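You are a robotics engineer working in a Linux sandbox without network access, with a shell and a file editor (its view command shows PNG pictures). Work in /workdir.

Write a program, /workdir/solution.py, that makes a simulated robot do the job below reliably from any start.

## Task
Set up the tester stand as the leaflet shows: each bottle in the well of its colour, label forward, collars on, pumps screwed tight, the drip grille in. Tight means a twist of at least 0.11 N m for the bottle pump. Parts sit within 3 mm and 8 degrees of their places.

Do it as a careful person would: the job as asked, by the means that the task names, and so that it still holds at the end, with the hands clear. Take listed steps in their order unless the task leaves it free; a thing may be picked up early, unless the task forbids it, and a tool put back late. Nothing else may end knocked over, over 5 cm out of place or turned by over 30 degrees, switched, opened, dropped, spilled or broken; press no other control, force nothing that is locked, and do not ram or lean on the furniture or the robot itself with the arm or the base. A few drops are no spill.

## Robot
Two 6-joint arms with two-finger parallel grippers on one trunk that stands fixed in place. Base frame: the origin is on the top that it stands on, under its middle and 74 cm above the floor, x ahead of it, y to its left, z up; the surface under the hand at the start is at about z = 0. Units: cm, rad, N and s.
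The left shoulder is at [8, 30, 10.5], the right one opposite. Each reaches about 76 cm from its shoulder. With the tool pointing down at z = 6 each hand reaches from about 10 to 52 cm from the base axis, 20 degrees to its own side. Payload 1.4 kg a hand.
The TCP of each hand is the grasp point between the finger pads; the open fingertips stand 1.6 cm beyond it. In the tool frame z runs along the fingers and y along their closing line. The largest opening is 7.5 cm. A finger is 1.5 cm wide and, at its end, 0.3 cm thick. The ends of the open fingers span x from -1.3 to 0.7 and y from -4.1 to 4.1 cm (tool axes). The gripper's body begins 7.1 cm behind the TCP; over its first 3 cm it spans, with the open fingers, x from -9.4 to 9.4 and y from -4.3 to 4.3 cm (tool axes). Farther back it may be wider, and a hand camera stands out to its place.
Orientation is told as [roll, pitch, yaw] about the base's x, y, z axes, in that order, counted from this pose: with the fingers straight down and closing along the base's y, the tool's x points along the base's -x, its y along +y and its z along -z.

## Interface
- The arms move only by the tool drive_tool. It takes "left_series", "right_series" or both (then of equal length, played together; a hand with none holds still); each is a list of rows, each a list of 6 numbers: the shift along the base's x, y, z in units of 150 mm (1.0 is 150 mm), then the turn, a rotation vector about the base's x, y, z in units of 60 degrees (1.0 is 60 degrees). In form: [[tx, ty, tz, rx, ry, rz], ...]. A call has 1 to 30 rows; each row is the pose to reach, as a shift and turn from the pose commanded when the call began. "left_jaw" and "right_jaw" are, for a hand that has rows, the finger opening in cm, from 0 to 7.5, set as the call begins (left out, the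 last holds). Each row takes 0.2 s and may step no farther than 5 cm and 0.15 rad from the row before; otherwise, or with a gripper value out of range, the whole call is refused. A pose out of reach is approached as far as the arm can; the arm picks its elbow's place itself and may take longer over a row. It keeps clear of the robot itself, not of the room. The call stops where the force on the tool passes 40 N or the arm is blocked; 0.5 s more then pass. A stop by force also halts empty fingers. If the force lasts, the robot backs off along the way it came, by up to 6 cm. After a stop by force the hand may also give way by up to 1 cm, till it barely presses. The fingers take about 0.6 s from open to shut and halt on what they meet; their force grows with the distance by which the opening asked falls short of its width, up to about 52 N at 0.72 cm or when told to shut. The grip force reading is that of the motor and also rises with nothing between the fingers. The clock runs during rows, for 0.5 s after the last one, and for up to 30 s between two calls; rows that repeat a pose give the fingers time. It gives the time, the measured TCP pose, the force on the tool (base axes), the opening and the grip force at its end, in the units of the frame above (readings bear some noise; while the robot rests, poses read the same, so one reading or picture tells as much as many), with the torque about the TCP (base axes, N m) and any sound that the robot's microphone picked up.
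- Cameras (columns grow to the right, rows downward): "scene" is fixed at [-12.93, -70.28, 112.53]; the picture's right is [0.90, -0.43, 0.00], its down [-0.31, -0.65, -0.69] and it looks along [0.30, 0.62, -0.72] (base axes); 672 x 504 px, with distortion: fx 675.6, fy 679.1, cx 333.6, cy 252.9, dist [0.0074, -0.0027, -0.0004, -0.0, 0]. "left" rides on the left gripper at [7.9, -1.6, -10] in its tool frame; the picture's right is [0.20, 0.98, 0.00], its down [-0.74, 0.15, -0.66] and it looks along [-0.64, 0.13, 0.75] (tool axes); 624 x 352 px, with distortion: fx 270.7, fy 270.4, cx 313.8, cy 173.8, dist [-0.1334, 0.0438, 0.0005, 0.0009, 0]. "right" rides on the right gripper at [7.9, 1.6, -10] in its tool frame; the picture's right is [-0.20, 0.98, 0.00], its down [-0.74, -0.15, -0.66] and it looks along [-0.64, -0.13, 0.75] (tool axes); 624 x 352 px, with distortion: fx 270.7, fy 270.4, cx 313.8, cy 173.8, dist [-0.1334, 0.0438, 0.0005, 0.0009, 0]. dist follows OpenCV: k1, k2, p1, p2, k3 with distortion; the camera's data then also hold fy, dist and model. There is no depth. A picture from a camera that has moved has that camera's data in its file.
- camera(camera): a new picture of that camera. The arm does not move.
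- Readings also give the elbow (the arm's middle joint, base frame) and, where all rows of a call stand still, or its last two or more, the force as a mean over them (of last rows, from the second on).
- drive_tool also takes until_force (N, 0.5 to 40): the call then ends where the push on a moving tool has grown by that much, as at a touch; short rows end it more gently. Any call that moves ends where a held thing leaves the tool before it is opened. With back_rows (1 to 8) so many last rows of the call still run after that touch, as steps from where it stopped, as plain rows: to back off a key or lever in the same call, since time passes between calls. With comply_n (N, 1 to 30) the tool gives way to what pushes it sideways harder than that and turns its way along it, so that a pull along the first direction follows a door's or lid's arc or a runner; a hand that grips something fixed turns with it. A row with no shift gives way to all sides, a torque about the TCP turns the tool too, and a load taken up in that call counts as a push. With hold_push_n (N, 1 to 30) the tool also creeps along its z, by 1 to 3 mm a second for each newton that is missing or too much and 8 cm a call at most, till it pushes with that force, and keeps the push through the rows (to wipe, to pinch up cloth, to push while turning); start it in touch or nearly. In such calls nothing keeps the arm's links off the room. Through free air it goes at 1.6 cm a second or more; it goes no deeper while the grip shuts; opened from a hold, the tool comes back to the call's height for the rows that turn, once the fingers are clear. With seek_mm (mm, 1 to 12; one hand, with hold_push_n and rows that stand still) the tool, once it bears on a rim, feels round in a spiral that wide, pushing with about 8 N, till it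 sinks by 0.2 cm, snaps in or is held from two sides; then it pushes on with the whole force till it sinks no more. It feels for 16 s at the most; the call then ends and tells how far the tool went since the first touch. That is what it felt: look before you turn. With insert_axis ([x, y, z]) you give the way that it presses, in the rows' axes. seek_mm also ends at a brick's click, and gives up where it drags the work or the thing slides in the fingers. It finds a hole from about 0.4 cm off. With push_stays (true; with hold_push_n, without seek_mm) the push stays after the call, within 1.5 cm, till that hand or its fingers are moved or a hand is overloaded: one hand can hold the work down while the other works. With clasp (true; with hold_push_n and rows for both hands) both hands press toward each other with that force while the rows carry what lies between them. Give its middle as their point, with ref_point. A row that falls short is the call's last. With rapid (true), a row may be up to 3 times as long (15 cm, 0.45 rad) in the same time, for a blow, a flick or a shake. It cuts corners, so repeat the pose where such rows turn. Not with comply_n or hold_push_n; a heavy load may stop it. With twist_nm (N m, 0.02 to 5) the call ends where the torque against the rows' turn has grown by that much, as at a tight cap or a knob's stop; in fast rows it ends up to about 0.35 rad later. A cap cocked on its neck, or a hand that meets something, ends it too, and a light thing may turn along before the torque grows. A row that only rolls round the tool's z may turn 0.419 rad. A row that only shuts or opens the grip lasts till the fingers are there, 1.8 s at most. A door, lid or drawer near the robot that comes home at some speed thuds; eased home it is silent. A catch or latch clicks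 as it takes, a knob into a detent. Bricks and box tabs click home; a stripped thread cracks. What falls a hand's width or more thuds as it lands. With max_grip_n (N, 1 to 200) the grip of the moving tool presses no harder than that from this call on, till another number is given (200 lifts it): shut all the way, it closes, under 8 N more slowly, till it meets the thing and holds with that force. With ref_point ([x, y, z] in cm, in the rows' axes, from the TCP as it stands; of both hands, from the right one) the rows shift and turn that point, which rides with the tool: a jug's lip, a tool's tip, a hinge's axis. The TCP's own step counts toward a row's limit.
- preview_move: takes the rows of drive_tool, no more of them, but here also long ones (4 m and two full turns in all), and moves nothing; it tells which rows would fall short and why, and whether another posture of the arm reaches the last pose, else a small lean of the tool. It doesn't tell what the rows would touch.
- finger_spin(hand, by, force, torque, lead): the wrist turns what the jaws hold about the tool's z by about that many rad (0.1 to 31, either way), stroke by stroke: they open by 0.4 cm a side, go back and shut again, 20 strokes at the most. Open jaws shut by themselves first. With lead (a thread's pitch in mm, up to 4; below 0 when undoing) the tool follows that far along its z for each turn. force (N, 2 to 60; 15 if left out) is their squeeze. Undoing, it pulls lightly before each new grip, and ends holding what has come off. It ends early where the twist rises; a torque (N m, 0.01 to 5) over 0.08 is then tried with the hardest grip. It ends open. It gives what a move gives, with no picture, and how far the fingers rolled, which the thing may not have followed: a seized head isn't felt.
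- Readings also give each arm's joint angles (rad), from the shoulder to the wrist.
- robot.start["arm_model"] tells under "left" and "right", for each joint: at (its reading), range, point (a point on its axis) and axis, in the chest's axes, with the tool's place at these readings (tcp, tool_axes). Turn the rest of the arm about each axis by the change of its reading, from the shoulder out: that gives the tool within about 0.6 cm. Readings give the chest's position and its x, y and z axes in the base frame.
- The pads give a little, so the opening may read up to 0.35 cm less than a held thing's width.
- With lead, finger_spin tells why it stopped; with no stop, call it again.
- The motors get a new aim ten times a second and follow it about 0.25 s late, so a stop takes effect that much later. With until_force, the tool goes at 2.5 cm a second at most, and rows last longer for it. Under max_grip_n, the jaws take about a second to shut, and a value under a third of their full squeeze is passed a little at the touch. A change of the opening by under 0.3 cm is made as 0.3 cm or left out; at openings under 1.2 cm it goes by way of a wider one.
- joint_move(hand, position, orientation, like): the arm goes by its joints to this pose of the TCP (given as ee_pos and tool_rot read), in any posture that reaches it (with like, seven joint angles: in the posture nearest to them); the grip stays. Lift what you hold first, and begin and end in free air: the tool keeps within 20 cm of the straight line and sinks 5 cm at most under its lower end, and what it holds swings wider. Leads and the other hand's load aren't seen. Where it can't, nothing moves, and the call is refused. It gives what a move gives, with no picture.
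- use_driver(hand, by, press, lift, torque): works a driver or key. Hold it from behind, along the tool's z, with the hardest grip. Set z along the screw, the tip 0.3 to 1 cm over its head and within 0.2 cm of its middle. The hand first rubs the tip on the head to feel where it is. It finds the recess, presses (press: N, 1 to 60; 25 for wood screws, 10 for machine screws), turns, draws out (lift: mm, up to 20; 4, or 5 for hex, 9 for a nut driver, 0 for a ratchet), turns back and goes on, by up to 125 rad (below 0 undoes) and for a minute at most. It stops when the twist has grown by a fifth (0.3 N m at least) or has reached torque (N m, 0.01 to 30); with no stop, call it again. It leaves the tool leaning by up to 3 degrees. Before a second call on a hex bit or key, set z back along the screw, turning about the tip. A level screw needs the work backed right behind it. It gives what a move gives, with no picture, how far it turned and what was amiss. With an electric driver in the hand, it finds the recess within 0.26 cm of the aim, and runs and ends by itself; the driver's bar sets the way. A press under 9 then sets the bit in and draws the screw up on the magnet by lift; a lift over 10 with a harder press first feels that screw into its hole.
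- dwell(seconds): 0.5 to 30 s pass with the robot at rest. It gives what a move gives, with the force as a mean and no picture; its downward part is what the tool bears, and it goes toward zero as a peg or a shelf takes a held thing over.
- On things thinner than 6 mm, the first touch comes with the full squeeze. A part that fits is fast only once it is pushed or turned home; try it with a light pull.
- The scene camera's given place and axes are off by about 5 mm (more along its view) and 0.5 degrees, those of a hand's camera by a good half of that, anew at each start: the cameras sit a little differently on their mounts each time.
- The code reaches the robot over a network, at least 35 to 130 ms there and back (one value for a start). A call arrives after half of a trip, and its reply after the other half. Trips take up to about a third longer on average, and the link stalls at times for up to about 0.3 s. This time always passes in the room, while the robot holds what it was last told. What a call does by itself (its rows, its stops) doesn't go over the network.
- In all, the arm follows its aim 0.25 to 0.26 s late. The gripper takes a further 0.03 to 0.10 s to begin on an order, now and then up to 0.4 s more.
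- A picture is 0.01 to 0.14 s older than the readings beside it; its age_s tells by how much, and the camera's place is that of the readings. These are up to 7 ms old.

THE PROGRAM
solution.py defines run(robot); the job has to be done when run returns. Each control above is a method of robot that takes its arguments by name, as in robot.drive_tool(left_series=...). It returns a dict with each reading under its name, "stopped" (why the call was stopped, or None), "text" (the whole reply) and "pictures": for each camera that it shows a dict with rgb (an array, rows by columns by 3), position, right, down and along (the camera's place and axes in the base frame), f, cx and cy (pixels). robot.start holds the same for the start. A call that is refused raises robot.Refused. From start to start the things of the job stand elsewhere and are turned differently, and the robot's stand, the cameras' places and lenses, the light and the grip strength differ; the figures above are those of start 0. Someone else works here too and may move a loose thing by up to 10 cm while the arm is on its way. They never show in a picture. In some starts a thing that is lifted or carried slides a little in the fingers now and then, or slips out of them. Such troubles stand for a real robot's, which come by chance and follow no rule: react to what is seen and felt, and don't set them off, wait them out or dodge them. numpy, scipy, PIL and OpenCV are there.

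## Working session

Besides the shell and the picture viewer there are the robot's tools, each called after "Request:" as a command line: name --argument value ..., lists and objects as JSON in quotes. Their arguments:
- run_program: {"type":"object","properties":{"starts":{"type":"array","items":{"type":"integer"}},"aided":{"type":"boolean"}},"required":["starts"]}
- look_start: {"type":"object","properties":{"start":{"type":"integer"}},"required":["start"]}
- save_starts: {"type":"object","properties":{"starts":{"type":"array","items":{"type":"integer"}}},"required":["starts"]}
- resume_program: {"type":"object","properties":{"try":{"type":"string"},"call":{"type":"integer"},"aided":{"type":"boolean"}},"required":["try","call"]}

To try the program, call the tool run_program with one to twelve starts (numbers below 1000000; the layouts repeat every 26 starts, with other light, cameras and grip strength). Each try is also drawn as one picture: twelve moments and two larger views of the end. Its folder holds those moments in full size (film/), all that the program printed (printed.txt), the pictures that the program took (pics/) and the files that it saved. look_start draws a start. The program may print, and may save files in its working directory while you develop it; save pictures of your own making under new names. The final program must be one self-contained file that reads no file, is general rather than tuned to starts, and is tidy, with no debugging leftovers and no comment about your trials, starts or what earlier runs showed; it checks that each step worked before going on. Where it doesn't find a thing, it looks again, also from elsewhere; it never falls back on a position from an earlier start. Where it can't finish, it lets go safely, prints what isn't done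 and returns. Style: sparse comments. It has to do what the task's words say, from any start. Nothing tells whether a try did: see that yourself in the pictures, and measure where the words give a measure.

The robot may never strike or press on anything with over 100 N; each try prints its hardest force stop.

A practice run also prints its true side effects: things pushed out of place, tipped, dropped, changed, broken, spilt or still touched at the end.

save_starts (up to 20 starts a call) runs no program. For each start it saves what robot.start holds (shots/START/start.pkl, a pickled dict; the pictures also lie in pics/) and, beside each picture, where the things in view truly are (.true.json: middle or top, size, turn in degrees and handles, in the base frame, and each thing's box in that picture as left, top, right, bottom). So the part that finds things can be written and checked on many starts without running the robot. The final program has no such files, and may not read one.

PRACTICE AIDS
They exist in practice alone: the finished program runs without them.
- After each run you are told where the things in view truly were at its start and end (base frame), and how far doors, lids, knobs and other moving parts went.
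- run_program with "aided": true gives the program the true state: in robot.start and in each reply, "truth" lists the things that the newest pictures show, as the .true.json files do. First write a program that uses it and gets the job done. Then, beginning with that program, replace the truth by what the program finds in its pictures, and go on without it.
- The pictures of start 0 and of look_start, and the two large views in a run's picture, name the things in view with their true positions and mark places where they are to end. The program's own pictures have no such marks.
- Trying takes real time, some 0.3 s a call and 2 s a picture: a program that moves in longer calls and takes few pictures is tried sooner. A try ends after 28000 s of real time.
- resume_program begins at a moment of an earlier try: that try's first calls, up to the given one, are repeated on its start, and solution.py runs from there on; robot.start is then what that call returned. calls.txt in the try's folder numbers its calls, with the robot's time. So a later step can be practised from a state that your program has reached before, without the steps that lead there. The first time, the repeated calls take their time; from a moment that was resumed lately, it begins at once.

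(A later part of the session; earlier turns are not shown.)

```bash
cd /workdir/dev; cat p0.py p1.py
```

```text
"""Sets up the tester stand: grille, bottles, collars and pumps, in the leaflet's order.

Lengths are in cm, angles in rad; a pose is a 4 x 4 matrix in the base frame.
"""
import itertools
import math
from collections import namedtuple
from functools import cached_property

import cv2
import numpy as np
from scipy import ndimage
from scipy.sparse.csgraph import dijkstra
from scipy.spatial.distance import cdist
from scipy.spatial.transform import Rotation

PI = math.pi
DEG = PI / 180
EX, EY, EZ = np.eye(3)
HANDS = ("left", "right")


# ---------------------------------------------------------------- geometry

def norm(v):
    return np.linalg.norm(v, axis=-1)


def unit(v):
    v = np.asarray(v, float)
    return v / np.maximum(norm(v), 1e-9)[..., None]


def wrap(angle):
    return (angle + PI) % (2 * PI) - PI


def rot(vector):
    return Rotation.from_rotvec(vector).as_matrix()


def rotvec(matrix):
    return Rotation.from_matrix(matrix[..., :3, :3]).as_rotvec()


def pose(position=(0, 0, 0), axes=np.eye(3)):
    position, axes = np.asarray(position, float), np.asarray(axes, float)
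    out = np.zeros(np.broadcast_shapes(position.shape[:-1], axes.shape[:-2]) + (4, 4))
    out[..., :3, :3], out[..., :3, 3], out[..., 3, 3] = axes, position, 1
    return out


def flat(x, y, yaw=0.0, z=0.0):
    return pose((x, y, z), rot(EZ * yaw))


def inv(t):
    back = np.swapaxes(t[..., :3, :3], -1, -2)
    return pose(-(back @ t[..., :3, 3:])[..., 0], back)


def carry(t, points):
    return np.asarray(points, float) @ np.swapaxes(t[..., :3, :3], -1, -2) + t[..., None, :3, 3]


def point(t, p):
    return t[..., :3, :3] @ np.asarray(p, float) + t[..., :3, 3]


def yaw_of(t):
    return math.atan2(t[1, 0], t[0, 0])


def angle_between(a, b):
    return np.arccos(np.clip(np.sum(unit(a) * unit(b), -1), -1, 1))


def axes_from(z, x):
    z = unit(z)
    y = unit(np.cross(z, x))
    return np.stack([np.cross(y, z), y, z + 0 * y], -1)


def shifted(t, shift):
    return pose(t[..., :3, 3] + shift, t[..., :3, :3])


def turned(t, vector, about):
    r = rot(vector)
    return pose(about - r @ np.asarray(about, float), r) @ t


def nudged(t, step):
    """The pose moved by step: a shift and a turn in its own axes."""
    return t @ pose(step[:3], rot(step[3:]))


def step_between(a, b):
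    d = inv(a) @ b
    return np.concatenate([d[..., :3, 3], rotvec(d)], -1)


def blend(a, b, shares):
    shares = np.asarray(shares, float)[:, None]
    turn = rotvec(b[:3, :3] @ a[:3, :3].T)
    return pose(a[:3, 3] + shares * (b[:3, 3] - a[:3, 3]), rot(shares * turn) @ a[:3, :3])


def grid(*axes):
    return np.stack(np.meshgrid(*axes, indexing="ij"), -1).reshape(-1, len(axes)).astype(float)


def circle(radius, z, count=24):
    a = np.arange(count) * 2 * PI / count
    return np.stack([radius * np.cos(a), radius * np.sin(a), z + 0 * a], -1)


# ---------------------------------------------------------------- kinematics

TOOL_DOWN = np.diag([-1.0, 1.0, -1.0])
FLANGE_TO_TOOL = pose((16.63, 0, -4.4), [[0, 0, 1], [0, 1, 0], [-1, 0, 0]])
UPPER_ARM, FOREARM, WRIST = 26.4, (24.5, 6.0), 7.4
BASES = {"left": np.array([6.0, 30.0, 10.5]), "right": np.array([6.0, -30.0, 10.5])}
LOWER = np.array([-2.58, -1.536, 0.035, -1.536, -1.536, -2.059])
UPPER = np.array([2.58, 2.059, 3.054, 1.536, 1.536, 2.059])


def joints_read(hand, angles):
    """Readings as (swing, shoulder, elbow, pitch, side, roll), the same senses for both arms."""
    side = 1 if hand == "right" else -1
    a = angles
    return np.array([side * a[0], a[1], a[3], a[4], side * (PI / 2 - a[5]), side * a[6]])


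def hinge(axis, angle, position=(0, 0, 0)):
    i, j = (axis + 1) % 3, (axis + 2) % 3
    out = np.zeros(np.shape(angle) + (4, 4))
    out[..., i, i] = out[..., j, j] = np.cos(angle)
    out[..., j, i], out[..., i, j] = np.sin(angle), -np.sin(angle)
    out[..., axis, axis] = out[..., 3, 3] = 1
    out[..., :3, 3] = position
    return out


def links(hand, q):
    """The poses of the six links and of the tool."""
    q = np.moveaxis(np.asarray(q, float), -1, 0)
    out = [hinge(2, q[0], BASES[hand])]
    for step in (hinge(1, q[1], (2, 0, 0)), hinge(1, q[2] - PI / 2, (0, 0, UPPER_ARM)),
                 hinge(1, q[3], (FOREARM[0], 0, FOREARM[1])), hinge(2, q[4], (WRIST, 0, 0)),
                 hinge(0, q[5]), FLANGE_TO_TOOL):
        out.append(out[-1] @ step)
    return out


def forward(hand, q):
    return links(hand, q)[-1]


def inverse(hand, tool, zeros=0.0):
    """Joint angles for tool poses, and how far they stay inside their ranges (below 0: out of reach)."""
    flange = tool @ inv(FLANGE_TO_TOOL)
    w = flange[..., :3, 3] - BASES[hand]
    swing = np.arctan2(w[..., 1], w[..., 0])
    r = (hinge(2, -swing) @ flange)[..., :3, :3]
    side = np.arcsin(np.clip(r[..., 1, 0], -1, 1))
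    pitch = np.arctan2(-r[..., 2, 0], r[..., 0, 0])
    roll = np.arctan2(-r[..., 1, 2], r[..., 1, 1])
    out = np.hypot(w[..., 0], w[..., 1]) - 2 - WRIST * np.cos(pitch)
    up = w[..., 2] + WRIST * np.sin(pitch)
    fore, crook = math.hypot(*FOREARM), math.atan2(FOREARM[1], FOREARM[0])
    cosine = (out ** 2 + up ** 2 - UPPER_ARM ** 2 - fore ** 2) / (2 * UPPER_ARM * fore)
    bend = np.arccos(np.clip(cosine, -1, 1))
    shoulder = np.arctan2(out, up) - np.arctan2(fore * np.sin(bend), UPPER_ARM + fore * np.cos(bend))
    elbow = bend + crook
    q = np.stack([swing, shoulder, elbow, pitch - shoulder - elbow + PI / 2, side, roll], -1)
    return q, np.minimum(slack(q - zeros), 0.5 * (bend - 0.35))


def slack(q):
    return np.minimum(q - LOWER, UPPER - q).min(-1)


def jacobian(hand, q):
    """The tool's step in its own axes for a small turn of each joint."""
    frames = links(hand, q)
    tool = frames[-1]
    axes = np.array([f[:3, i] for f, i in zip(frames, (2, 1, 1, 1, 2, 0))])
    levers = tool[:3, 3] - np.array([f[:3, 3] for f in frames[:6]])
    return np.vstack([(np.cross(axes, levers) @ tool[:3, :3]).T, (axes @ tool[:3, :3]).T])


# ---------------------------------------------------------------- pictures

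# hue and its spread in degrees, least saturation, least brightness
PAINTS = {"purple": (44, 17, 0.13, 0.05), "pink": (10, 16, 0.13, 0.4), "orange": (-61, 12, 0.42, 0.3),
          "yellow": (-82, 9, 0.36, 0.35), "green": (-128, 18, 0.26, 0.2), "blue": (150, 18, 0.22, 0.2)}
COLOURS = ("blue", "orange", "green", "pink")


def ramp(x, width):
    return np.clip(0.5 + x / width, 0, 1)


def sample(image, uv, outside=0.0):
    uv = np.asarray(uv, np.float32)
    flat_uv = uv.reshape(-1, 2)
    count = len(flat_uv)
    padded = np.zeros((count // 1024 + 1, 1024, 2), np.float32)
    padded.reshape(-1, 2)[:count] = flat_uv
    out = cv2.remap(image, padded, None, cv2.INTER_LINEAR, borderValue=(outside,) * 3)
    return out.reshape((-1,) + image.shape[2:])[:count].reshape(uv.shape[:-1] + image.shape[2:])


class Picture:
    """A camera picture, balanced so that the table is a grey of brightness 1."""

    def __init__(self, data, camera="scene", cast=None):
        self.raw, self.camera = np.asarray(data["rgb"]), camera
        u, _, v = np.linalg.svd(np.array([data["right"], data["down"], data["along"]], float).T)
        self.given = pose(data["position"], u @ v)
        self.pose, self.q, self.width, self.tool = self.given, np.zeros(6), 0.0, None
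        self.focal = np.array([data["f"], data.get("fy", data["f"])], float)
        self.centre = np.array([data["cx"], data["cy"]], float) - 0.5
        self.dist = np.array(data.get("dist", np.zeros(5)), float)
        self.hidden = np.zeros(self.raw.shape[:2], np.float32)
        self.cast, self.masks = cast, {}

    def lens(self, local):
        depth = np.maximum(local[..., 2], 0.5)
        x, y = np.clip(local[..., 0] / depth, -3, 3), np.clip(local[..., 1] / depth, -3, 3)
        k1, k2, p1, p2, k3 = self.dist
        r = x * x + y * y
        g = 1 + r * (k1 + r * (k2 + r * k3))
        uv = np.stack([x * g + 2 * p1 * x * y + p2 * (r + 2 * x * x),
                       y * g + p1 * (r + 2 * y * y) + 2 * p2 * x * y], -1) * self.focal + self.centre
        return np.where(local[..., 2:] > 0.5, uv, -1e3)

    def project(self, points):
        return self.lens((np.asarray(points, float) - self.pose[:3, 3]) @ self.pose[:3, :3])

    def rays(self, uv):
        (fx, fy), (cx, cy) = self.focal, self.centre
        xy = cv2.undistortPoints(np.asarray(uv, float).reshape(-1, 1, 2),
                                 np.array([[fx, 0, cx], [0, fy, cy], [0, 0, 1]]), self.dist)[:, 0]
        return unit(np.c_[xy, np.ones(len(xy))] @ self.pose[:3, :3].T)

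    def on_level(self, uv, z):
        rays = self.rays(uv)
        return self.pose[:3, 3] + rays * ((z - self.pose[2, 3]) / np.minimum(rays[:, 2], -1e-3))[:, None]

    def scale(self, points):
        """Pixels to a centimetre there."""
        way = points - self.pose[:3, 3]
        return self.focal[0] / norm(way) / np.maximum(unit(way) @ self.pose[:3, 2], 0.6) ** 0.8

    def shows(self, uv):
        return sample(self.hidden, uv, 1.0) < 0.01

    def hide(self, points, margin, mask=None):
        local, mask = carry(inv(self.pose), points), self.hidden if mask is None else mask
        local = local[local[:, 2] > np.maximum(0.6, 0.45 * norm(local[:, :2]))]
        if len(local) >= 3:
            hull = cv2.convexHull(self.lens(local).round().astype(np.int32))
            cv2.fillConvexPoly(mask, hull, 1.0)
            cv2.polylines(mask, [hull], True, 1.0, 2 * margin + 1)

    def hide_balls(self, balls, margin):
        for ball in balls:
            across = axes_from(ball[:3] - self.pose[:3, 3], EX + 0.3 * EY)
            if angle_between(across[:, 2], self.pose[:3, 2]) < 1.2:
                self.hide(ball[:3] + circle(1.08 * ball[3], 0, 8) @ across.T, margin)

    @cached_property
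    def white(self):
        soft = cv2.blur(self.raw, (5, 5)).astype(np.float32)
        uv = self.project(grid(np.arange(8, 56, 1.0), np.arange(-50, 50, 1.0), [0]))
        for pixels in (sample(soft, uv[self.shows(uv)]), soft[::4, ::4].reshape(-1, 3)):
            cast = np.array([1.02, 1.0, 0.94]) if self.cast is None else self.cast
            level = pixels / cast + 1
            grey = pixels[(level.max(1) < 1.17 * level.min(1)) & (pixels[:, 1] > 75)]
            if len(grey) > 100:
                return np.median(grey, 0) if self.cast is None else np.median(grey[:, 1]) * cast
        return 135 * cast

    @cached_property
    def rgb(self):
        return cv2.GaussianBlur((self.raw / self.white).astype(np.float32), (0, 0), 0.6)

    @cached_property
    def light(self):
        return self.rgb.mean(2)

    @cached_property
    def chroma(self):
        log = np.log(cv2.GaussianBlur(self.rgb, (0, 0), 0.5) + 0.046)
        a, b = log[..., 0] - log[..., 1], log[..., 2] - log[..., 1]
        return np.arctan2(b, a) / DEG, np.hypot(a, b)

    def mask(self, paint):
        """How surely each pixel has this paint, from 0 to 1."""
        if paint not in self.masks:
            self.masks[paint] = self.classify(paint).astype(np.float32)
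        return self.masks[paint]

    def classify(self, paint):
        hue, saturation = self.chroma
        if paint.split()[-1] in PAINTS:
            middle, spread, least, dimmest = PAINTS[paint.split()[-1]]
            off = np.abs((hue - middle + 180) % 360 - 180)
            if paint.startswith("pale"):
                return 0.5 * self.mask(paint.split()[-1]) + (0.5 * ramp(spread + 5 - off, 12) * ramp(self.light - 0.15, 0.1)
                                                             * ramp(saturation - 0.45 * least, 0.4 * least))
            return (ramp(spread - off, 8) * ramp(saturation - least, 0.6 * least)
                    * ramp(self.rgb.max(2) - dimmest, 0.5 * dimmest))
        if paint == "tag":
            return np.max([self.mask(c) for c in COLOURS], 0) * ramp(self.light - 0.5, 0.2)
        if paint == "black":
            return ramp(0.5 - self.light, 0.3) * ramp(0.22 - saturation, 0.14)
        if paint == "dark":
            return ramp(0.6 - self.light, 0.7)
        if paint in ("shade", "shine"):
            return np.log(self.light + 0.05) * (1.5 if paint == "shine" else -1.1)
        if paint == "white":
            size = 9 if self.camera == "scene" else 21
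            floor = cv2.morphologyEx(self.light, cv2.MORPH_OPEN, np.ones((size, size)))
            return ramp(self.light - floor - 0.13, 0.2) * ramp(self.light - 0.9, 0.3) * ramp(0.16 - saturation, 0.1)
        if paint == "slender":
            around = cv2.medianBlur(np.clip(120 * self.light, 0, 255).astype(np.uint8), 37) / 120
            return ramp(np.abs(self.light - around) - 0.05, 0.08) * ramp(0.2 - saturation, 0.1) * ramp(self.light - 0.3, 0.15)
        if paint == "table":
            return ramp(0.3 - np.abs(self.light - 1.02), 0.1) * ramp(0.11 - saturation, 0.04)
        raise KeyError(paint)


# ---------------------------------------------------------------- fitting shapes to pictures

class Covers:
    """Solids that hide what lies behind them."""

    def __init__(self, solids):
        self.back = inv(np.array([s.frame for s in solids]).reshape(-1, 4, 4))
        self.half = np.array([s.half - 0.1 * s.radius * (EX + EY) + 0.15 for s in solids]).reshape(-1, 1, 3)

    def block(self, eye, points):
        start = carry(self.back, [eye])
        way = carry(self.back, points - 0.45 * unit(points - eye)) - start + 1e-9
        a, b = (-self.half - start) / way, (self.half - start) / way
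        enter, leave = np.minimum(a, b).max(2), np.maximum(a, b).min(2)
        return ((enter < leave) & (enter < 1) & (leave > 0)).any(0)


class Edges:
    """Points on a shape's edges as one camera sees them, with the paint on their inner side."""

    def __init__(self, picture, view):
        self.picture, self.view = picture, view
        self.eye = inv(view)[:3, 3]
        self.parts = []

    def pixels(self, points):
        return self.picture.lens(np.asarray(points, float) @ self.view[:3, :3].T + self.view[:3, 3])

    def hull(self, cloud):
        cloud = np.asarray(cloud, float)
        local = carry(self.view, cloud)
        xy = local[:, :2] / np.maximum(local[:, 2:], 0.5)
        return cloud[cv2.convexHull((300 * xy).astype(np.float32), returnPoints=False)[:, 0]]

    def within(self, corners, uv, margin=0.0):
        ends = self.pixels(corners)
        along = unit(np.roll(ends, -1, 0) - ends)
        offset = uv[:, None] - ends
        depth = along[:, 0] * offset[..., 1] - along[:, 1] * offset[..., 0]
        return (depth >= -margin).all(1)

    def outline(self, cloud, paint, spacing=0.4, behind=(), inside=(), hole=False, keep=None, weight=1.0):
        """The outline of a convex piece, where the pieces in behind don't cover it."""
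        corners = self.hull(cloud)
        sides = np.roll(corners, -1, 0) - corners
        ends = np.cumsum(norm(sides))
        at = np.arange(0.5 * spacing, ends[-1], spacing)
        k = np.searchsorted(ends, at)
        along = unit(sides[k])
        points = corners[k] + sides[k] - along * (ends[k] - at)[:, None]
        uv = self.pixels(points)
        tangent = unit(self.pixels(points + 0.05 * along) - uv)
        normals = np.c_[tangent[:, 1], -tangent[:, 0]] * (-1 if hole else 1)
        good = np.ones(len(points), bool) if keep is None else keep(points)
        for other in behind:
            good &= ~self.within(self.hull(other), uv, 1.0)
        for other in inside:
            good &= self.within(self.hull(other), uv)
        self.parts.append((paint, points[good], normals[good], weight))

    def line(self, start, end, inner, paint, spacing=0.4, weight=1.0):
        """A straight edge; inner is any point on its painted side."""
        start, end = np.asarray(start, float), np.asarray(end, float)
        count = max(1, round(norm(end - start) / spacing))
        points = start + (end - start) * ((np.arange(count) + 0.5) / count)[:, None]
        uv = self.pixels(points)
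        tangent = unit(self.pixels(points + 0.05 * unit(end - start)) - uv)
        normals = np.c_[tangent[:, 1], -tangent[:, 0]]
        side = np.sign(np.sum(normals * (uv - self.pixels(points + 0.05 * unit(inner - points))), 1))
        self.parts.append((paint, points, normals * side[:, None], weight))

    def rectangles(self, centres, x, y, paint):
        """Level rectangles with half sizes x and y."""
        marks = np.r_[grid([-x, x], [-0.6 * y, 0, 0.6 * y], [0]), grid([0], [-y, y], [0])]
        outward = np.tile(np.r_[np.repeat([-EX, EX], 3, 0), [-EY, EY]], (len(centres), 1))
        points = (centres[:, None] + marks).reshape(-1, 3)
        uv = self.pixels(points)
        tangent = unit(self.pixels(points + 0.05 * np.cross(outward, EZ)) - uv)
        normals = np.c_[tangent[:, 1], -tangent[:, 0]]
        normals *= np.sign(np.sum(normals * (self.pixels(points + 0.05 * outward) - uv), 1))[:, None]
        for ends in (False, True):
            pick = (outward[:, 1] != 0) == ends
            self.parts.append((paint, points[pick], normals[pick], 2.0 if ends else 0.5))

    def search(self, reach, covers=None):
        """Looks across each edge for where it is in the picture: points, normals, pixels, weights."""
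        t = np.arange(-reach - 2, reach + 2.01, 0.5)
        found, self.expected, self.total = [], 0.0, 0.0
        for paint, points, normals, weight in self.parts:
            self.total += weight * len(points)
            uv = self.pixels(points)
            good = self.picture.shows(uv + 2 * normals) & self.picture.shows(uv - 2 * normals)
            if covers and good.any():
                good &= ~covers.block(self.picture.pose[:3, 3], carry(self.picture.pose @ self.view, points))
            if not good.any():
                continue
            points, normals, uv = points[good], normals[good], uv[good]
            self.expected += weight * len(points)
            line = uv[:, None] + normals[:, None] * t[:, None]
            rgb, member = sample(self.picture.rgb, line), sample(self.picture.mask(paint), line)
            clear = self.picture.shows(line)
            slope = norm(rgb[:, 2:] - rgb[:, :-2])
            change = np.clip(member[:, :-8] - member[:, 8:], 0, 1) * (clear[:, :-8] & clear[:, 8:])
            peak = (slope[:, 3:-3] >= slope[:, 2:-4]) & (slope[:, 3:-3] >= slope[:, 4:-2])
            score = peak * change * np.sqrt(slope[:, 3:-3]) * np.exp(-0.5 * (t[4:-4] / reach) ** 2)
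            k, row = score.argmax(1), np.arange(len(uv))
            before, top, after = slope[row, k + 2], slope[row, k + 3], slope[row, k + 4]
            fine = 0.25 * (after - before) / np.maximum(2 * top - before - after, 1e-6)
            sure = np.clip(2.5 * change[row, k] - 0.25, 0, 1) * np.clip(top / 0.05, 0, 1) * peak[row, k]
            found.append((points, normals, uv + normals * (t[k + 4] + np.clip(fine, -0.5, 0.5))[:, None],
                          sure * weight))
        return [np.concatenate(column) for column in zip(*found)]


def displaced(t, d):
    """The pose shifted, and turned about its own origin, in the base's axes."""
    return pose(t[:3, 3] + d[:3], rot(d[3:]) @ t[:3, :3])


def displacement(a, b):
    turn = rotvec(b[..., :3, :3] @ np.swapaxes(a[..., :3, :3], -1, -2))
    return np.concatenate([b[..., :3, 3] - a[..., :3, 3], turn], -1)


class Fit:
    """A shape's pose, drawn to its edges in the pictures and held back by a prior."""

    def __init__(self, draw, start, pictures, spread, reaches, prior=None, covers=None):
        spread = np.asarray(spread, float)
        stiffness = np.linalg.inv(np.diag(spread ** 2) if spread.ndim == 1 else spread)
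        prior = start if prior is None else prior
        self.pose = start
        for reach in reaches:
            matches, self.expected, total = [], 0.0, 0.0
            for picture in pictures:
                edges = Edges(picture, inv(picture.pose) @ self.pose)
                draw(edges)
                found = edges.search(reach, covers)
                self.expected, total = self.expected + edges.expected, total + edges.total
                if found:
                    matches.append((picture, *found))
            for _ in range(3):
                self.information, pull, self.support = np.zeros((6, 6)), np.zeros(6), 0.0
                for picture, points, normals, targets, weights in matches:
                    lever = points @ self.pose[:3, :3].T
                    uv = picture.project(lever + self.pose[:3, 3] + 0.01 * np.eye(4)[:, None, 1:])
                    miss = np.sum((uv[0] - targets) * normals, 1)
                    slope = np.sum((uv[1:] - uv[0]) * normals, 2).T / 0.01
                    rows = np.c_[slope, np.cross(lever, slope)]
                    scale = max(0.8, reach / 3)
                    trust = weights / (1 + (miss / scale) ** 2) / scale ** 2
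                    self.information += rows.T @ (rows * trust[:, None])
                    pull += rows.T @ (trust * miss)
                    self.support += np.sum(weights * np.exp(-0.5 * (miss / 0.9) ** 2))
                off = displacement(prior, self.pose)
                self.pose = displaced(self.pose, -np.linalg.solve(self.information + stiffness, pull + stiffness @ off))
        self.quality, self.share = self.support / max(self.expected, 1.0), self.expected / max(total, 1.0)
        self.covariance = np.linalg.inv(self.information + stiffness)
        self.strain = math.sqrt(off @ stiffness @ off)
```

```bash
cd /workdir/dev; cat p2.py p3.py
```

```text
# ---------------------------------------------------------------- the things

Solid = namedtuple("Solid", "frame half radius")


def block(x, y, low, high, radius=0.0, at=np.eye(4)):
    """An upright box with half sizes x and y, its upright edges rounded."""
    return Solid(at @ pose((0, 0, (low + high) / 2)), np.array([x, y, (high - low) / 2]), radius)


def drum(radius, low, high, at=np.eye(4)):
    return block(radius, radius, low, high, radius, at)


def rim(x, y, radius, z, count=24):
    a = (np.arange(count) + 0.5) * 2 * PI / count
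    way = np.c_[np.cos(a), np.sin(a)]
    return np.c_[np.sign(way) * (x - radius, y - radius) + radius * way, z + 0 * a]


def corners(solid):
    (x, y, z), count = solid.half, 12 if solid.radius else 4
    return carry(solid.frame, np.r_[rim(x, y, solid.radius, -z, count), rim(x, y, solid.radius, z, count)])


# the heights over the seat at which a part meets an opening and at which it is surely in, and the play that it has there
Gate = namedtuple("Gate", "entry inside play")
Grips = namedtuple("Grips", "tool width opening cost")


def leaning(turns, leans):
    """Tool axes that point down, lean toward the side away from the camera and are turned about the vertical."""
    return rot(np.outer(turns, EZ)) @ TOOL_DOWN @ rot(np.outer(leans, -EY))


def pinching(axes, x, tip):
    """Tool poses with the fingertips' pads over (x, 0) and their lowest corner at the height tip."""
    position = -axes @ (0.05, 0, 1.1) + np.outer(x, EX)
    position[:, 2] = tip - (axes[:, 2] @ np.transpose([(-0.45, 0, 1.55), (0.6, 0, 1.6), (-1.3, 0, 0.3)])).min(1)
    return pose(position, axes)


def with_openings(tool, width, cost):
    width = width + np.zeros(len(tool))
    return Grips(np.r_[tool, tool], np.r_[width, width], np.r_[width + 2.4, width + 1.1], np.r_[cost, cost + 1.5])


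class Thing:
    """A part goes to its seat through GATES and is let go at the height RELEASE over it; the open hand stands BACK from it."""

    SOLIDS, GATES, MARGIN, RELEASE, BACK, SQUEEZE = (), (), 0.0, -0.3, 4.5, 45
    SPREAD = (2.0, 2.0, 0.2, 0.012, 0.012, 0.4)

    def __init__(self, place, colour=None):
        self.pose, self.colour = place, colour
        self.spread, self.merit, self.views = np.diag(np.square(self.SPREAD)), 0.0, []
        self.sure, self.seated, self.failures, self.label = False, False, 0, 0.0

    def __str__(self):
        return " ".join(filter(None, (self.colour, type(self).__name__.lower())))

    def solids(self, place=None):
        return [s._replace(frame=(self.pose if place is None else place) @ s.frame) for s in self.SOLIDS]

    def variants(self, place):
        """Other poses that look much the same."""
        return []

    def odds(self, place):
        """How natural it is for the thing to rest like that."""
        return 1.0

    def resting(self):
        """Its pose when it is put down on the origin."""
        return np.eye(4)

    @property
    def centre(self):
        return point(self.pose, self.SOLIDS[0].frame[:3, 3])

    @property
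    def hover(self):
        return self.GATES[0].entry + 1.2

    @property
    def tilt(self):
        return angle_between(self.pose[:3, 2], EZ)

    @cached_property
    def skin(self):
        """Points all over the thing, in its own frame."""
        points = []
        for s in self.SOLIDS:
            if s.radius:
                levels = np.linspace(-s.half[2], s.half[2], 2 + int(s.half[2]))
                local = np.concatenate([rim(*s.half[:2], s.radius, z, 8 if s.radius > 0.5 else 2) for z in levels])
            else:
                local = grid(*[np.linspace(-h, h, 2 + int(h / 1.2)) for h in s.half])
            points.append(carry(s.frame, local))
        return np.concatenate(points)


class Stand(Thing):
    """Its x runs along it to the right and its y to the back."""

    LENGTH, DEPTH, TOP = 16.4, 6.25, 3.2
    WELLS = grid((np.arange(4) - 1.5) * 8.2, [2.76], [0.9])
    TROUGH = np.array([0, -3.5, 2.45])
    TAGS = grid(WELLS[:, 0], [-0.375], [TOP + 0.04])
    SOLIDS = block(LENGTH, DEPTH, 0, TOP), block(LENGTH + 2.2, 1.4, 0, 0.5)
    colours = ("tag",) * 4

    def draw(self, edges):
        def free(points):
            return (points[:, 2] > self.TOP - 0.01) | ((np.abs(points[:, 1]) > 2) & (points[:, 1] > 0.01 - self.DEPTH))

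        edges.outline(corners(self.SOLIDS[0]), "purple", 0.7, keep=free)
        for tag, paint in zip(self.TAGS, self.colours):
            edges.outline(tag + grid([-2.3, 2.3], [-0.445, 0.445], [0]), paint)


class Rack(Thing):
    BESIDE_STAND = flat(32.0, -1.45)
    SOLIDS, MARGIN = (block(7.1, 7.1, 0, 7.9), block(9.4, 1.4, 0, 0.5)), 0.2

    def draw(self, edges):
        edges.outline(corners(self.SOLIDS[0]), "shade", 0.9)
        for hole in grid([-4.23, 4.23], [-4.23, 4.23], [0]):
            edges.outline(circle(0.68, 7.9, 12) + hole, "shade", 0.4, weight=1.5)


class Leaflet(Thing):
    FACE = pose((0, -9.65, 0), rot(-28 * DEG * EX))
    SOLIDS, MARGIN = (block(21, 2.5, 0, 30, at=FACE @ pose((0, 2.5, 0))), block(21, 9.65, 0, 0.3)), 0.7

    def draw(self, edges):
        edges.outline(carry(self.FACE, grid([-21, 21], [0], [0.2, 29.9])), "shine", 1.0)


class Wall(Thing):
    SOLIDS = (block(150, 20, 0, 100, at=pose((0, 20, 0))),)


class Bottle(Thing):
    """It stands on its origin, with the label toward -y."""

    SHOULDER, MOUTH, GATES, BACK = 9.0, 11.4, (Gate(2.3, 1.3, 0.3),), 6.5
    SOLIDS = block(2.3, 1.8, 0, SHOULDER, 0.55), drum(1.1, SHOULDER, MOUTH)
    BODY = np.r_[rim(2.08, 1.58, 0.5, 0), rim(2.28, 1.78, 0.55, 0.25), rim(2.28, 1.78, 0.55, 8.55),
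                 rim(1.95, 1.45, 0.55, SHOULDER)]
    NECK = np.r_[circle(1.0, SHOULDER), circle(1.0, 10.15)]
    THREAD = np.r_[circle(1.1, 10.15), circle(1.1, 11.2), circle(0.98, MOUTH)]

    def draw(self, edges):
        paint = "pale " + self.colour
        above = (lambda points: points[:, 2] > 2.8) if self.seated else None
        edges.outline(self.BODY, paint, 0.4, behind=[self.NECK, self.THREAD], keep=above)
        edges.outline(self.THREAD, paint, 0.2, behind=[self.BODY, self.NECK])
        edges.outline(self.NECK, paint, 0.2, behind=[self.BODY, self.THREAD])
        if unit(edges.eye - self.MOUTH * EZ)[2] > 0.3 and norm(edges.eye) < 60:
            edges.outline(circle(0.8, self.MOUTH), "shade", 0.25)

    def variants(self, place):
        return [place @ flat(0, 0, yaw) for yaw in (-0.7, 0.7, PI / 2)]

    def grips(self):
        turn, lean = grid(np.arange(4) * PI / 2, np.arange(-72, 73, 9) * DEG).T
        narrow = np.abs(np.sin(turn)) < 0.5
        body = with_openings(pose((0, 0, 6.5), leaning(turn, lean)), np.where(narrow, 3.6, 4.6),
                             2 * (lean - 0.25) ** 2 + 0.2 * ~narrow)
        turn, lean = grid(np.arange(18) * PI / 9, np.array([66, 80]) * DEG).T
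        axes = leaning(turn, lean)
        neck = with_openings(pose(10.4 * EZ - axes @ (0.05, 0, 0.7), axes), 2.2, 4 + 0 * turn)
        return Grips(*map(np.concatenate, zip(body, neck)))


class Collar(Thing):
    SOLIDS, GATES, RELEASE = (drum(1.76, 0, 1),), (Gate(2.4, 1.55, 0.2),), 0.25
    SPREAD = (1.5, 1.5, 0.2, 0.02, 0.02, 0.01)
    OUTSIDE, BORE = np.r_[circle(1.76, 0, 32), circle(1.76, 1, 32)], (circle(1.2, 0, 32), circle(1.2, 1, 32))

    def draw(self, edges):
        edges.outline(self.OUTSIDE, "yellow", 0.25)
        for ring, other in (self.BORE, self.BORE[::-1]):
            edges.outline(ring, "yellow", 0.25, inside=[other], hole=True)

    def grips(self):
        turn, lean = grid(np.arange(24) * PI / 12, np.arange(-30, 41, 10) * DEG).T
        return with_openings(pinching(leaning(turn, lean), 0 * turn, 0.1), 3.5, 3.5 * lean ** 2)


class Grille(Thing):
    TOP, SLOTS, GATES = 1.4, np.arange(-13.0, 14), (Gate(0.75, -0.3, 0.22),)
    SPREAD = (0.3, 0.3, 0.15, 0.006, 0.006, 0.03)
    SOLIDS = (block(14, 1.8, 0, TOP),)

    def draw(self, edges):
        edges.rectangles(grid(self.SLOTS, [0], [self.TOP]), 0.21, 1.5, "shade")

    def grips(self):
        turn, lean, x = grid([0, PI], np.arange(-32, 33, 8) * DEG, [-4, -2, 0, 2, 4]).T
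        return with_openings(pinching(leaning(turn, lean), x, 0.65), 3.6, 3 * lean ** 2 + 0.25 * x ** 2)


class Pump(Thing):
    """Its origin is under the cap, with the head toward +z and the spout toward +x."""

    TIP, REST, GATES = -7.1, 10.5, (Gate(8.0, 4.8, 0.6), Gate(0.9, -0.2, 0.22))
    SPREAD = (1.2, 1.2, 0.6, 0.14, 0.14, 0.14)
    SOLIDS = (drum(1.52, 0, 1.85), drum(1.35, 1.85, 4.25), block(0.95, 0.36, 3.35, 4.1, at=pose((2, 0, 0))),
              drum(0.42, -1.6, 0), drum(0.22, TIP, -1.6))
    CAP = np.r_[circle(1.52, 0), circle(1.52, 1.85)]
    HEAD = np.r_[circle(1.35, 2.45), circle(1.35, 3.9), circle(1.05, 4.25)]
    SPOUT = grid([1.2, 2.95], [-0.36, 0.36], [3.35, 4.1])
    HOUSING = np.r_[circle(0.42, 0, 12), circle(0.42, -1.2, 12), circle(0.22, -1.8, 12)]
    TUBE = np.r_[circle(0.22, -2, 12), circle(0.22, TIP + 0.4, 12), circle(0.15, TIP, 12)]

    def draw(self, edges):
        edges.outline(self.CAP, "black", 0.25, behind=[self.HEAD, self.HOUSING, self.SPOUT])
        edges.outline(self.HEAD, "black", 0.25, behind=[self.CAP, self.SPOUT])
        edges.outline(self.SPOUT, "black", 0.2, behind=[self.HEAD, self.CAP])
        if not self.seated:
            paint = "white" if self.tilt > 0.9 else "slender"
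            edges.outline(self.TUBE, paint, 0.3, behind=[self.CAP, self.HEAD, self.HOUSING])
            edges.outline(self.HOUSING, paint, 0.2, behind=[self.CAP, self.HEAD, self.TUBE])

    def variants(self, place):
        return [place @ flat(0, 0, roll) for roll in np.arange(1, 7) * 2 * PI / 7]

    def odds(self, place):
        return 0.82 + 0.18 * math.exp(-0.5 * ((place[2, 3] - 1.65) / 0.5) ** 2 - 0.5 * ((place[2, 2] + 0.06) / 0.12) ** 2)

    def resting(self):
        roll = math.atan2(self.pose[2, 1], self.pose[2, 0]) if self.tilt > 0.5 else PI / 2
        axes = rot(-93 * DEG * EY) @ rot(-math.copysign(min(abs(roll), 1.75), roll) * EZ)
        return pose(1.55 * EZ + axes @ (0, 0, 1.4) * (1, 1, 0), axes)

    def grips(self):
        level = math.atan2(self.pose[2, 1], self.pose[2, 0])
        rolls = np.arange(-2, 3) * 10 * DEG if self.tilt > 0.5 else np.arange(-4, 5) * 20 * DEG
        side, roll, lean = grid([0, PI], rolls, np.array([-90, -78, -66, -55, 46, 55, 64, 73, 82, 91, 102]) * DEG).T
        axes = leaning(level + side + roll, lean)
        tool = pose(0.95 * EZ - axes @ (0.05, 0, 0.75), axes)
        grips = with_openings(tool, 3.04, 14 * roll ** 2 * (self.tilt > 0.5) + 1.0 * (lean < 0) + 0.5 * (np.abs(lean) - 1.2) ** 2)
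        gaps = [distance_to(solid, carry(grips.tool, balls[:, :3])) - balls[:, 3]
                for balls in map(finger_balls, (3.1, 4.2, 5.4)) for solid in self.SOLIDS[2:3]]
        return Grips(*(column[np.min(gaps, (0, 2)) > 0.12] for column in grips))


# ---------------------------------------------------------------- the robot's shape

FINGER = np.array([(0.46, 0, 1.6), (0.745, 0.19, 1.35), (0.79, 0.656, -1.41), (0.86, 1.92, -4.6),
                   (-0.47, -0.04, 1.25), (-1.56, -0.05, 0.0), (-3.99, 0.06, -3.0)])
# along a finger: z, its far and near edges in x, its thickness, and the number of balls across it
FINGER_CUTS = ((1.45, -0.5, 0.65, 0.3, 3), (0.8, -1.0, 0.75, 0.36, 3), (0.0, -1.6, 0.8, 0.48, 4),
               (-0.9, -2.3, 0.8, 0.62, 4), (-1.9, -3.1, 0.8, 0.9, 4), (-3.1, -4.1, 0.85, 1.35, 4),
               (-4.5, -5.2, 0.9, 1.9, 4), (-6.0, -7.5, 0.9, 2.4, 4))
LINK_BALLS = {1: [(0, 0, z, 4.2) for z in (8, 14, 20)],
              2: [(3, 0, 3, 6.5)] + [(x, 0, 6, 3.6) for x in (10, 15, 20, 24)],
              3: [(0, 0, 0, 4.5), (7.4, 0, 7, 4), (7.4, 0, 3, 3.6)],
              5: [(0, 0, 0, 3.4), (4, 0, 0, 3.4)]}


def draw_fingers(edges, width):
    for side in (-1, 1):
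        ends = (FINGER + (0, width / 2, 0)) * (1, side, 1)
        for i, j in ((0, 1), (1, 2), (2, 3), (4, 5), (5, 6)):
            z = (ends[i, 2] + ends[j, 2]) / 2
            inner = (-0.3, side * (width / 2 + 0.15), z - 0.5) if i < 4 else (0.7, side * (width / 2 + 0.2), z)
            edges.line(ends[i], ends[j], np.array(inner), "dark", 0.15 if i in (0, 1, 4) else 0.3)


def finger_clouds(width):
    tip = [(0.5, 0, 1.65), (0.8, 0.25, 1.45), (-0.4, 0, 1.5), (-0.4, 0.25, 1.45),
           (0.8, 0, -1.4), (0.8, 0.7, -1.4), (-2.7, 0, -1.4), (-2.7, 0.7, -1.4)]
    root = tip[4:] + [(0.9, 0, -7), (0.9, 2.5, -5.6), (0.9, 2.5, -7), (-7.2, 0, -7), (-7.2, 2.5, -7)]
    return [(np.array(piece) + (0, width / 2, 0)) * (1, side, 1) for piece in (tip, root) for side in (-1, 1)]


def finger_balls(width):
    """Balls (x, y, z, radius) that fill the fingers, in the tool's frame."""
    return np.array([(x, side * (width + thick) / 2, z, thick / 2) for side in (-1, 1)
                     for z, far, near, thick, count in FINGER_CUTS
                     for x in np.linspace(far + thick / 2, near - thick / 2, count)])


def gripper_balls(hand, width):
    balls = [(x, y, -8.4, 1.7) for x in (-7.9, -5.4, -3, -0.6) for y in (-2.9, 0, 2.9)]
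    aside = -1.7 if hand == "left" else 1.7
    balls += [(x, aside * x / 8.6, -11.8, 1.2) for x in (1, 3.5, 6)] + [(8.6, aside, -10.9, 2.0)]
    return np.r_[finger_balls(width), balls]


def moved_balls(frames, balls):
    balls = np.asarray(balls, float)
    centres = carry(frames, balls[:, :3])
    return np.concatenate([centres, np.broadcast_to(balls[:, 3:], centres.shape[:-1] + (1,))], -1)


def arm_balls(hand, q, at_tool):
    frames = links(hand, q)
    return np.concatenate([moved_balls(frames[k], balls) for k, balls in (*LINK_BALLS.items(), (6, at_tool))], -2)


# ---------------------------------------------------------------- calibration

class Calibration:
    """The cameras' true mounts, the joints' true zeros and the stand's place, from pictures of stand and fingers."""

    PARTS = {"left": 0, "right": 12, "scene": 24, "stand": 30}
    MOUNT = [0.17, 0.19, 0.45, 0.005, 0.005, 0.005]
    ZEROS = [0.015, 0.015, 0.025, 0.035, 0.035, 0.07]
    SPREAD = np.array((MOUNT + ZEROS) * 2 + [0.5, 0.5, 1.0, 0.009, 0.009, 0.009, 20, 20, 1])
    PLAY = np.array([0.0025, 0.001, 0.0015, 0.002, 0.004, 0.002])
    FLOOR = np.diag(np.array([0.04, 0.04, 0.04, 0.001, 0.001, 0.001]) ** 2)

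    def __init__(self, given):
        self.given, self.sightings, self.origin = given, [], np.eye(4)
        self.x, self.covariance = np.zeros(33), np.diag(self.SPREAD ** 2)
        self.anchors = np.zeros(33), np.diag(self.SPREAD ** -2)

    def mount(self, camera, x=None):
        k = self.PARTS[camera]
        return nudged(self.given[camera], (self.x if x is None else x)[k:k + 6])

    def zeros(self, hand, x=None):
        k = self.PARTS[hand] + 6
        return (self.x if x is None else x)[k:k + 6]

    def stand(self, x=None):
        return self.origin @ flat(*(self.x if x is None else x)[30:])

    def camera(self, camera, q, x=None):
        if camera == "scene":
            return self.mount(camera, x) + np.zeros(np.shape(q)[:-1] + (4, 4))
        return forward(camera, q + self.zeros(camera, x)) @ self.mount(camera, x)

    def apparent(self, camera, q, assumed, x=None):
        """Where the stand seems to be in a picture whose camera is assumed at that pose."""
        return assumed @ inv(self.camera(camera, q, x)) @ self.stand(x)

    def slopes(self, camera, q, assumed):
        here, k = self.apparent(camera, q, assumed), self.PARTS[camera]
        out = np.zeros(here.shape[:-2] + (6, 33))
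        for i in [*range(k, k + (6 if camera == "scene" else 12)), 30, 31, 32]:
            out[..., i] = displacement(here, self.apparent(camera, q, assumed, self.x + 1e-4 * np.eye(33)[i])) / 1e-4
        return here, out

    def noise(self, camera, slopes):
        if camera == "scene":
            return 4 * self.FLOOR
        joints = slopes[:, self.PARTS[camera] + 6:][:, :6] * self.PLAY
        return joints @ joints.T + self.FLOOR

    def see_fingers(self, hand, pictures):
        """Finds the camera's mount from pictures of the open, empty fingers."""
        k, given = self.PARTS[hand], self.given[hand]
        places = [picture.pose for picture in pictures]
        masks = [picture.hidden for picture in pictures]
        for picture in pictures:
            picture.pose, picture.hidden = given, np.zeros_like(picture.hidden)
        slopes = np.array([displacement(np.eye(4), given @ inv(nudged(given, 1e-4 * e))) / 1e-4 for e in np.eye(6)]).T
        spread = slopes @ np.diag(self.SPREAD[k:k + 6] ** 2) @ slopes.T
        fit = Fit(lambda edges: draw_fingers(edges, pictures[0].width), np.eye(4), pictures, spread, (16, 10, 6, 3, 2, 2))
        for picture, place, mask in zip(pictures, places, masks):
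            picture.pose, picture.hidden = place, mask
        if fit.quality > 0.35:
            information = slopes.T @ fit.information @ slopes / max(1.0, fit.support / 80)
            self.anchors[0][k:k + 6] = step_between(given, inv(fit.pose) @ given)
            self.anchors[1][k:k + 6, k:k + 6] = information + np.diag(self.SPREAD[k:k + 6] ** -2)
            self.solve()
        return fit.quality > 0.35

    def see_stand(self, picture, draw, covers=None):
        """Fits the stand in a picture, learns from it and sets the picture's pose to match."""
        camera, q = picture.camera, picture.q
        picture.pose = self.camera(camera, q)
        start, slopes = self.slopes(camera, q, picture.pose)
        noise = self.noise(camera, slopes)
        spread = slopes @ self.covariance @ slopes.T + 4 * noise
        root = np.linalg.cholesky(spread)
        marks = Stand.TAGS
        uv = picture.project(carry(start, marks))
        if not picture.shows(uv).any():
            return False
        doubt = math.sqrt(sum(np.mean(norm(picture.project(carry(displaced(start, d), marks)) - uv)[picture.shows(uv)] ** 2)
                              for d in root.T))
        reaches = [r for r in (26, 16, 10, 6) if r < 3.5 * doubt] + [4, 3, 2, 2]
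        best, random = None, np.random.default_rng(0)
        for attempt in range(6 if doubt > 4 else 1):
            guess = displaced(start, root @ random.normal(size=6) * (attempt > 0))
            fit = Fit(draw, guess, [picture], spread, reaches, start, covers)
            best = fit if best is None or fit.support > best.support else best
            if best.quality > 0.7:
                break
        if best.support < (50 if doubt > 6 else 20) or best.quality < (0.5 if doubt > 6 else 0.35) or best.strain > 5:
            return False
        blur = np.linalg.inv(best.information + 1e-3 * np.linalg.inv(spread))
        measured = displaced(start, (spread + blur) @ np.linalg.solve(spread, displacement(start, best.pose)))
        self.sightings.append((camera, q, picture.pose, measured, np.linalg.inv(blur + noise)))
        self.solve()
        picture.pose = self.stand() @ inv(best.pose) @ picture.pose
        return True

    def solve(self):
        for _ in range(2):
            centre, stiffness = self.anchors
            stiffness, pull = stiffness.copy(), stiffness @ (self.x - centre)
            for camera in ("left", "right", "scene"):
                own = [s[1:] for s in self.sightings if s[0] == camera][-1 if camera == "scene" else -60:]
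                if own:
                    q, assumed, measured, weight = map(np.array, zip(*own))
                    here, slopes = self.slopes(camera, q, assumed)
                    miss = displacement(measured, here)
                    if len(own) > 4:
                        weight = weight / (1 + np.einsum("ni,nij,nj->n", miss, weight, miss) / 25)[:, None, None]
                    stiffness += np.einsum("nia,nij,njb->ab", slopes, weight, slopes, optimize=True)
                    pull += np.einsum("nia,nij,nj->a", slopes, weight, miss)
            self.covariance = np.linalg.inv(stiffness)
            self.x = self.x - self.covariance @ pull
```

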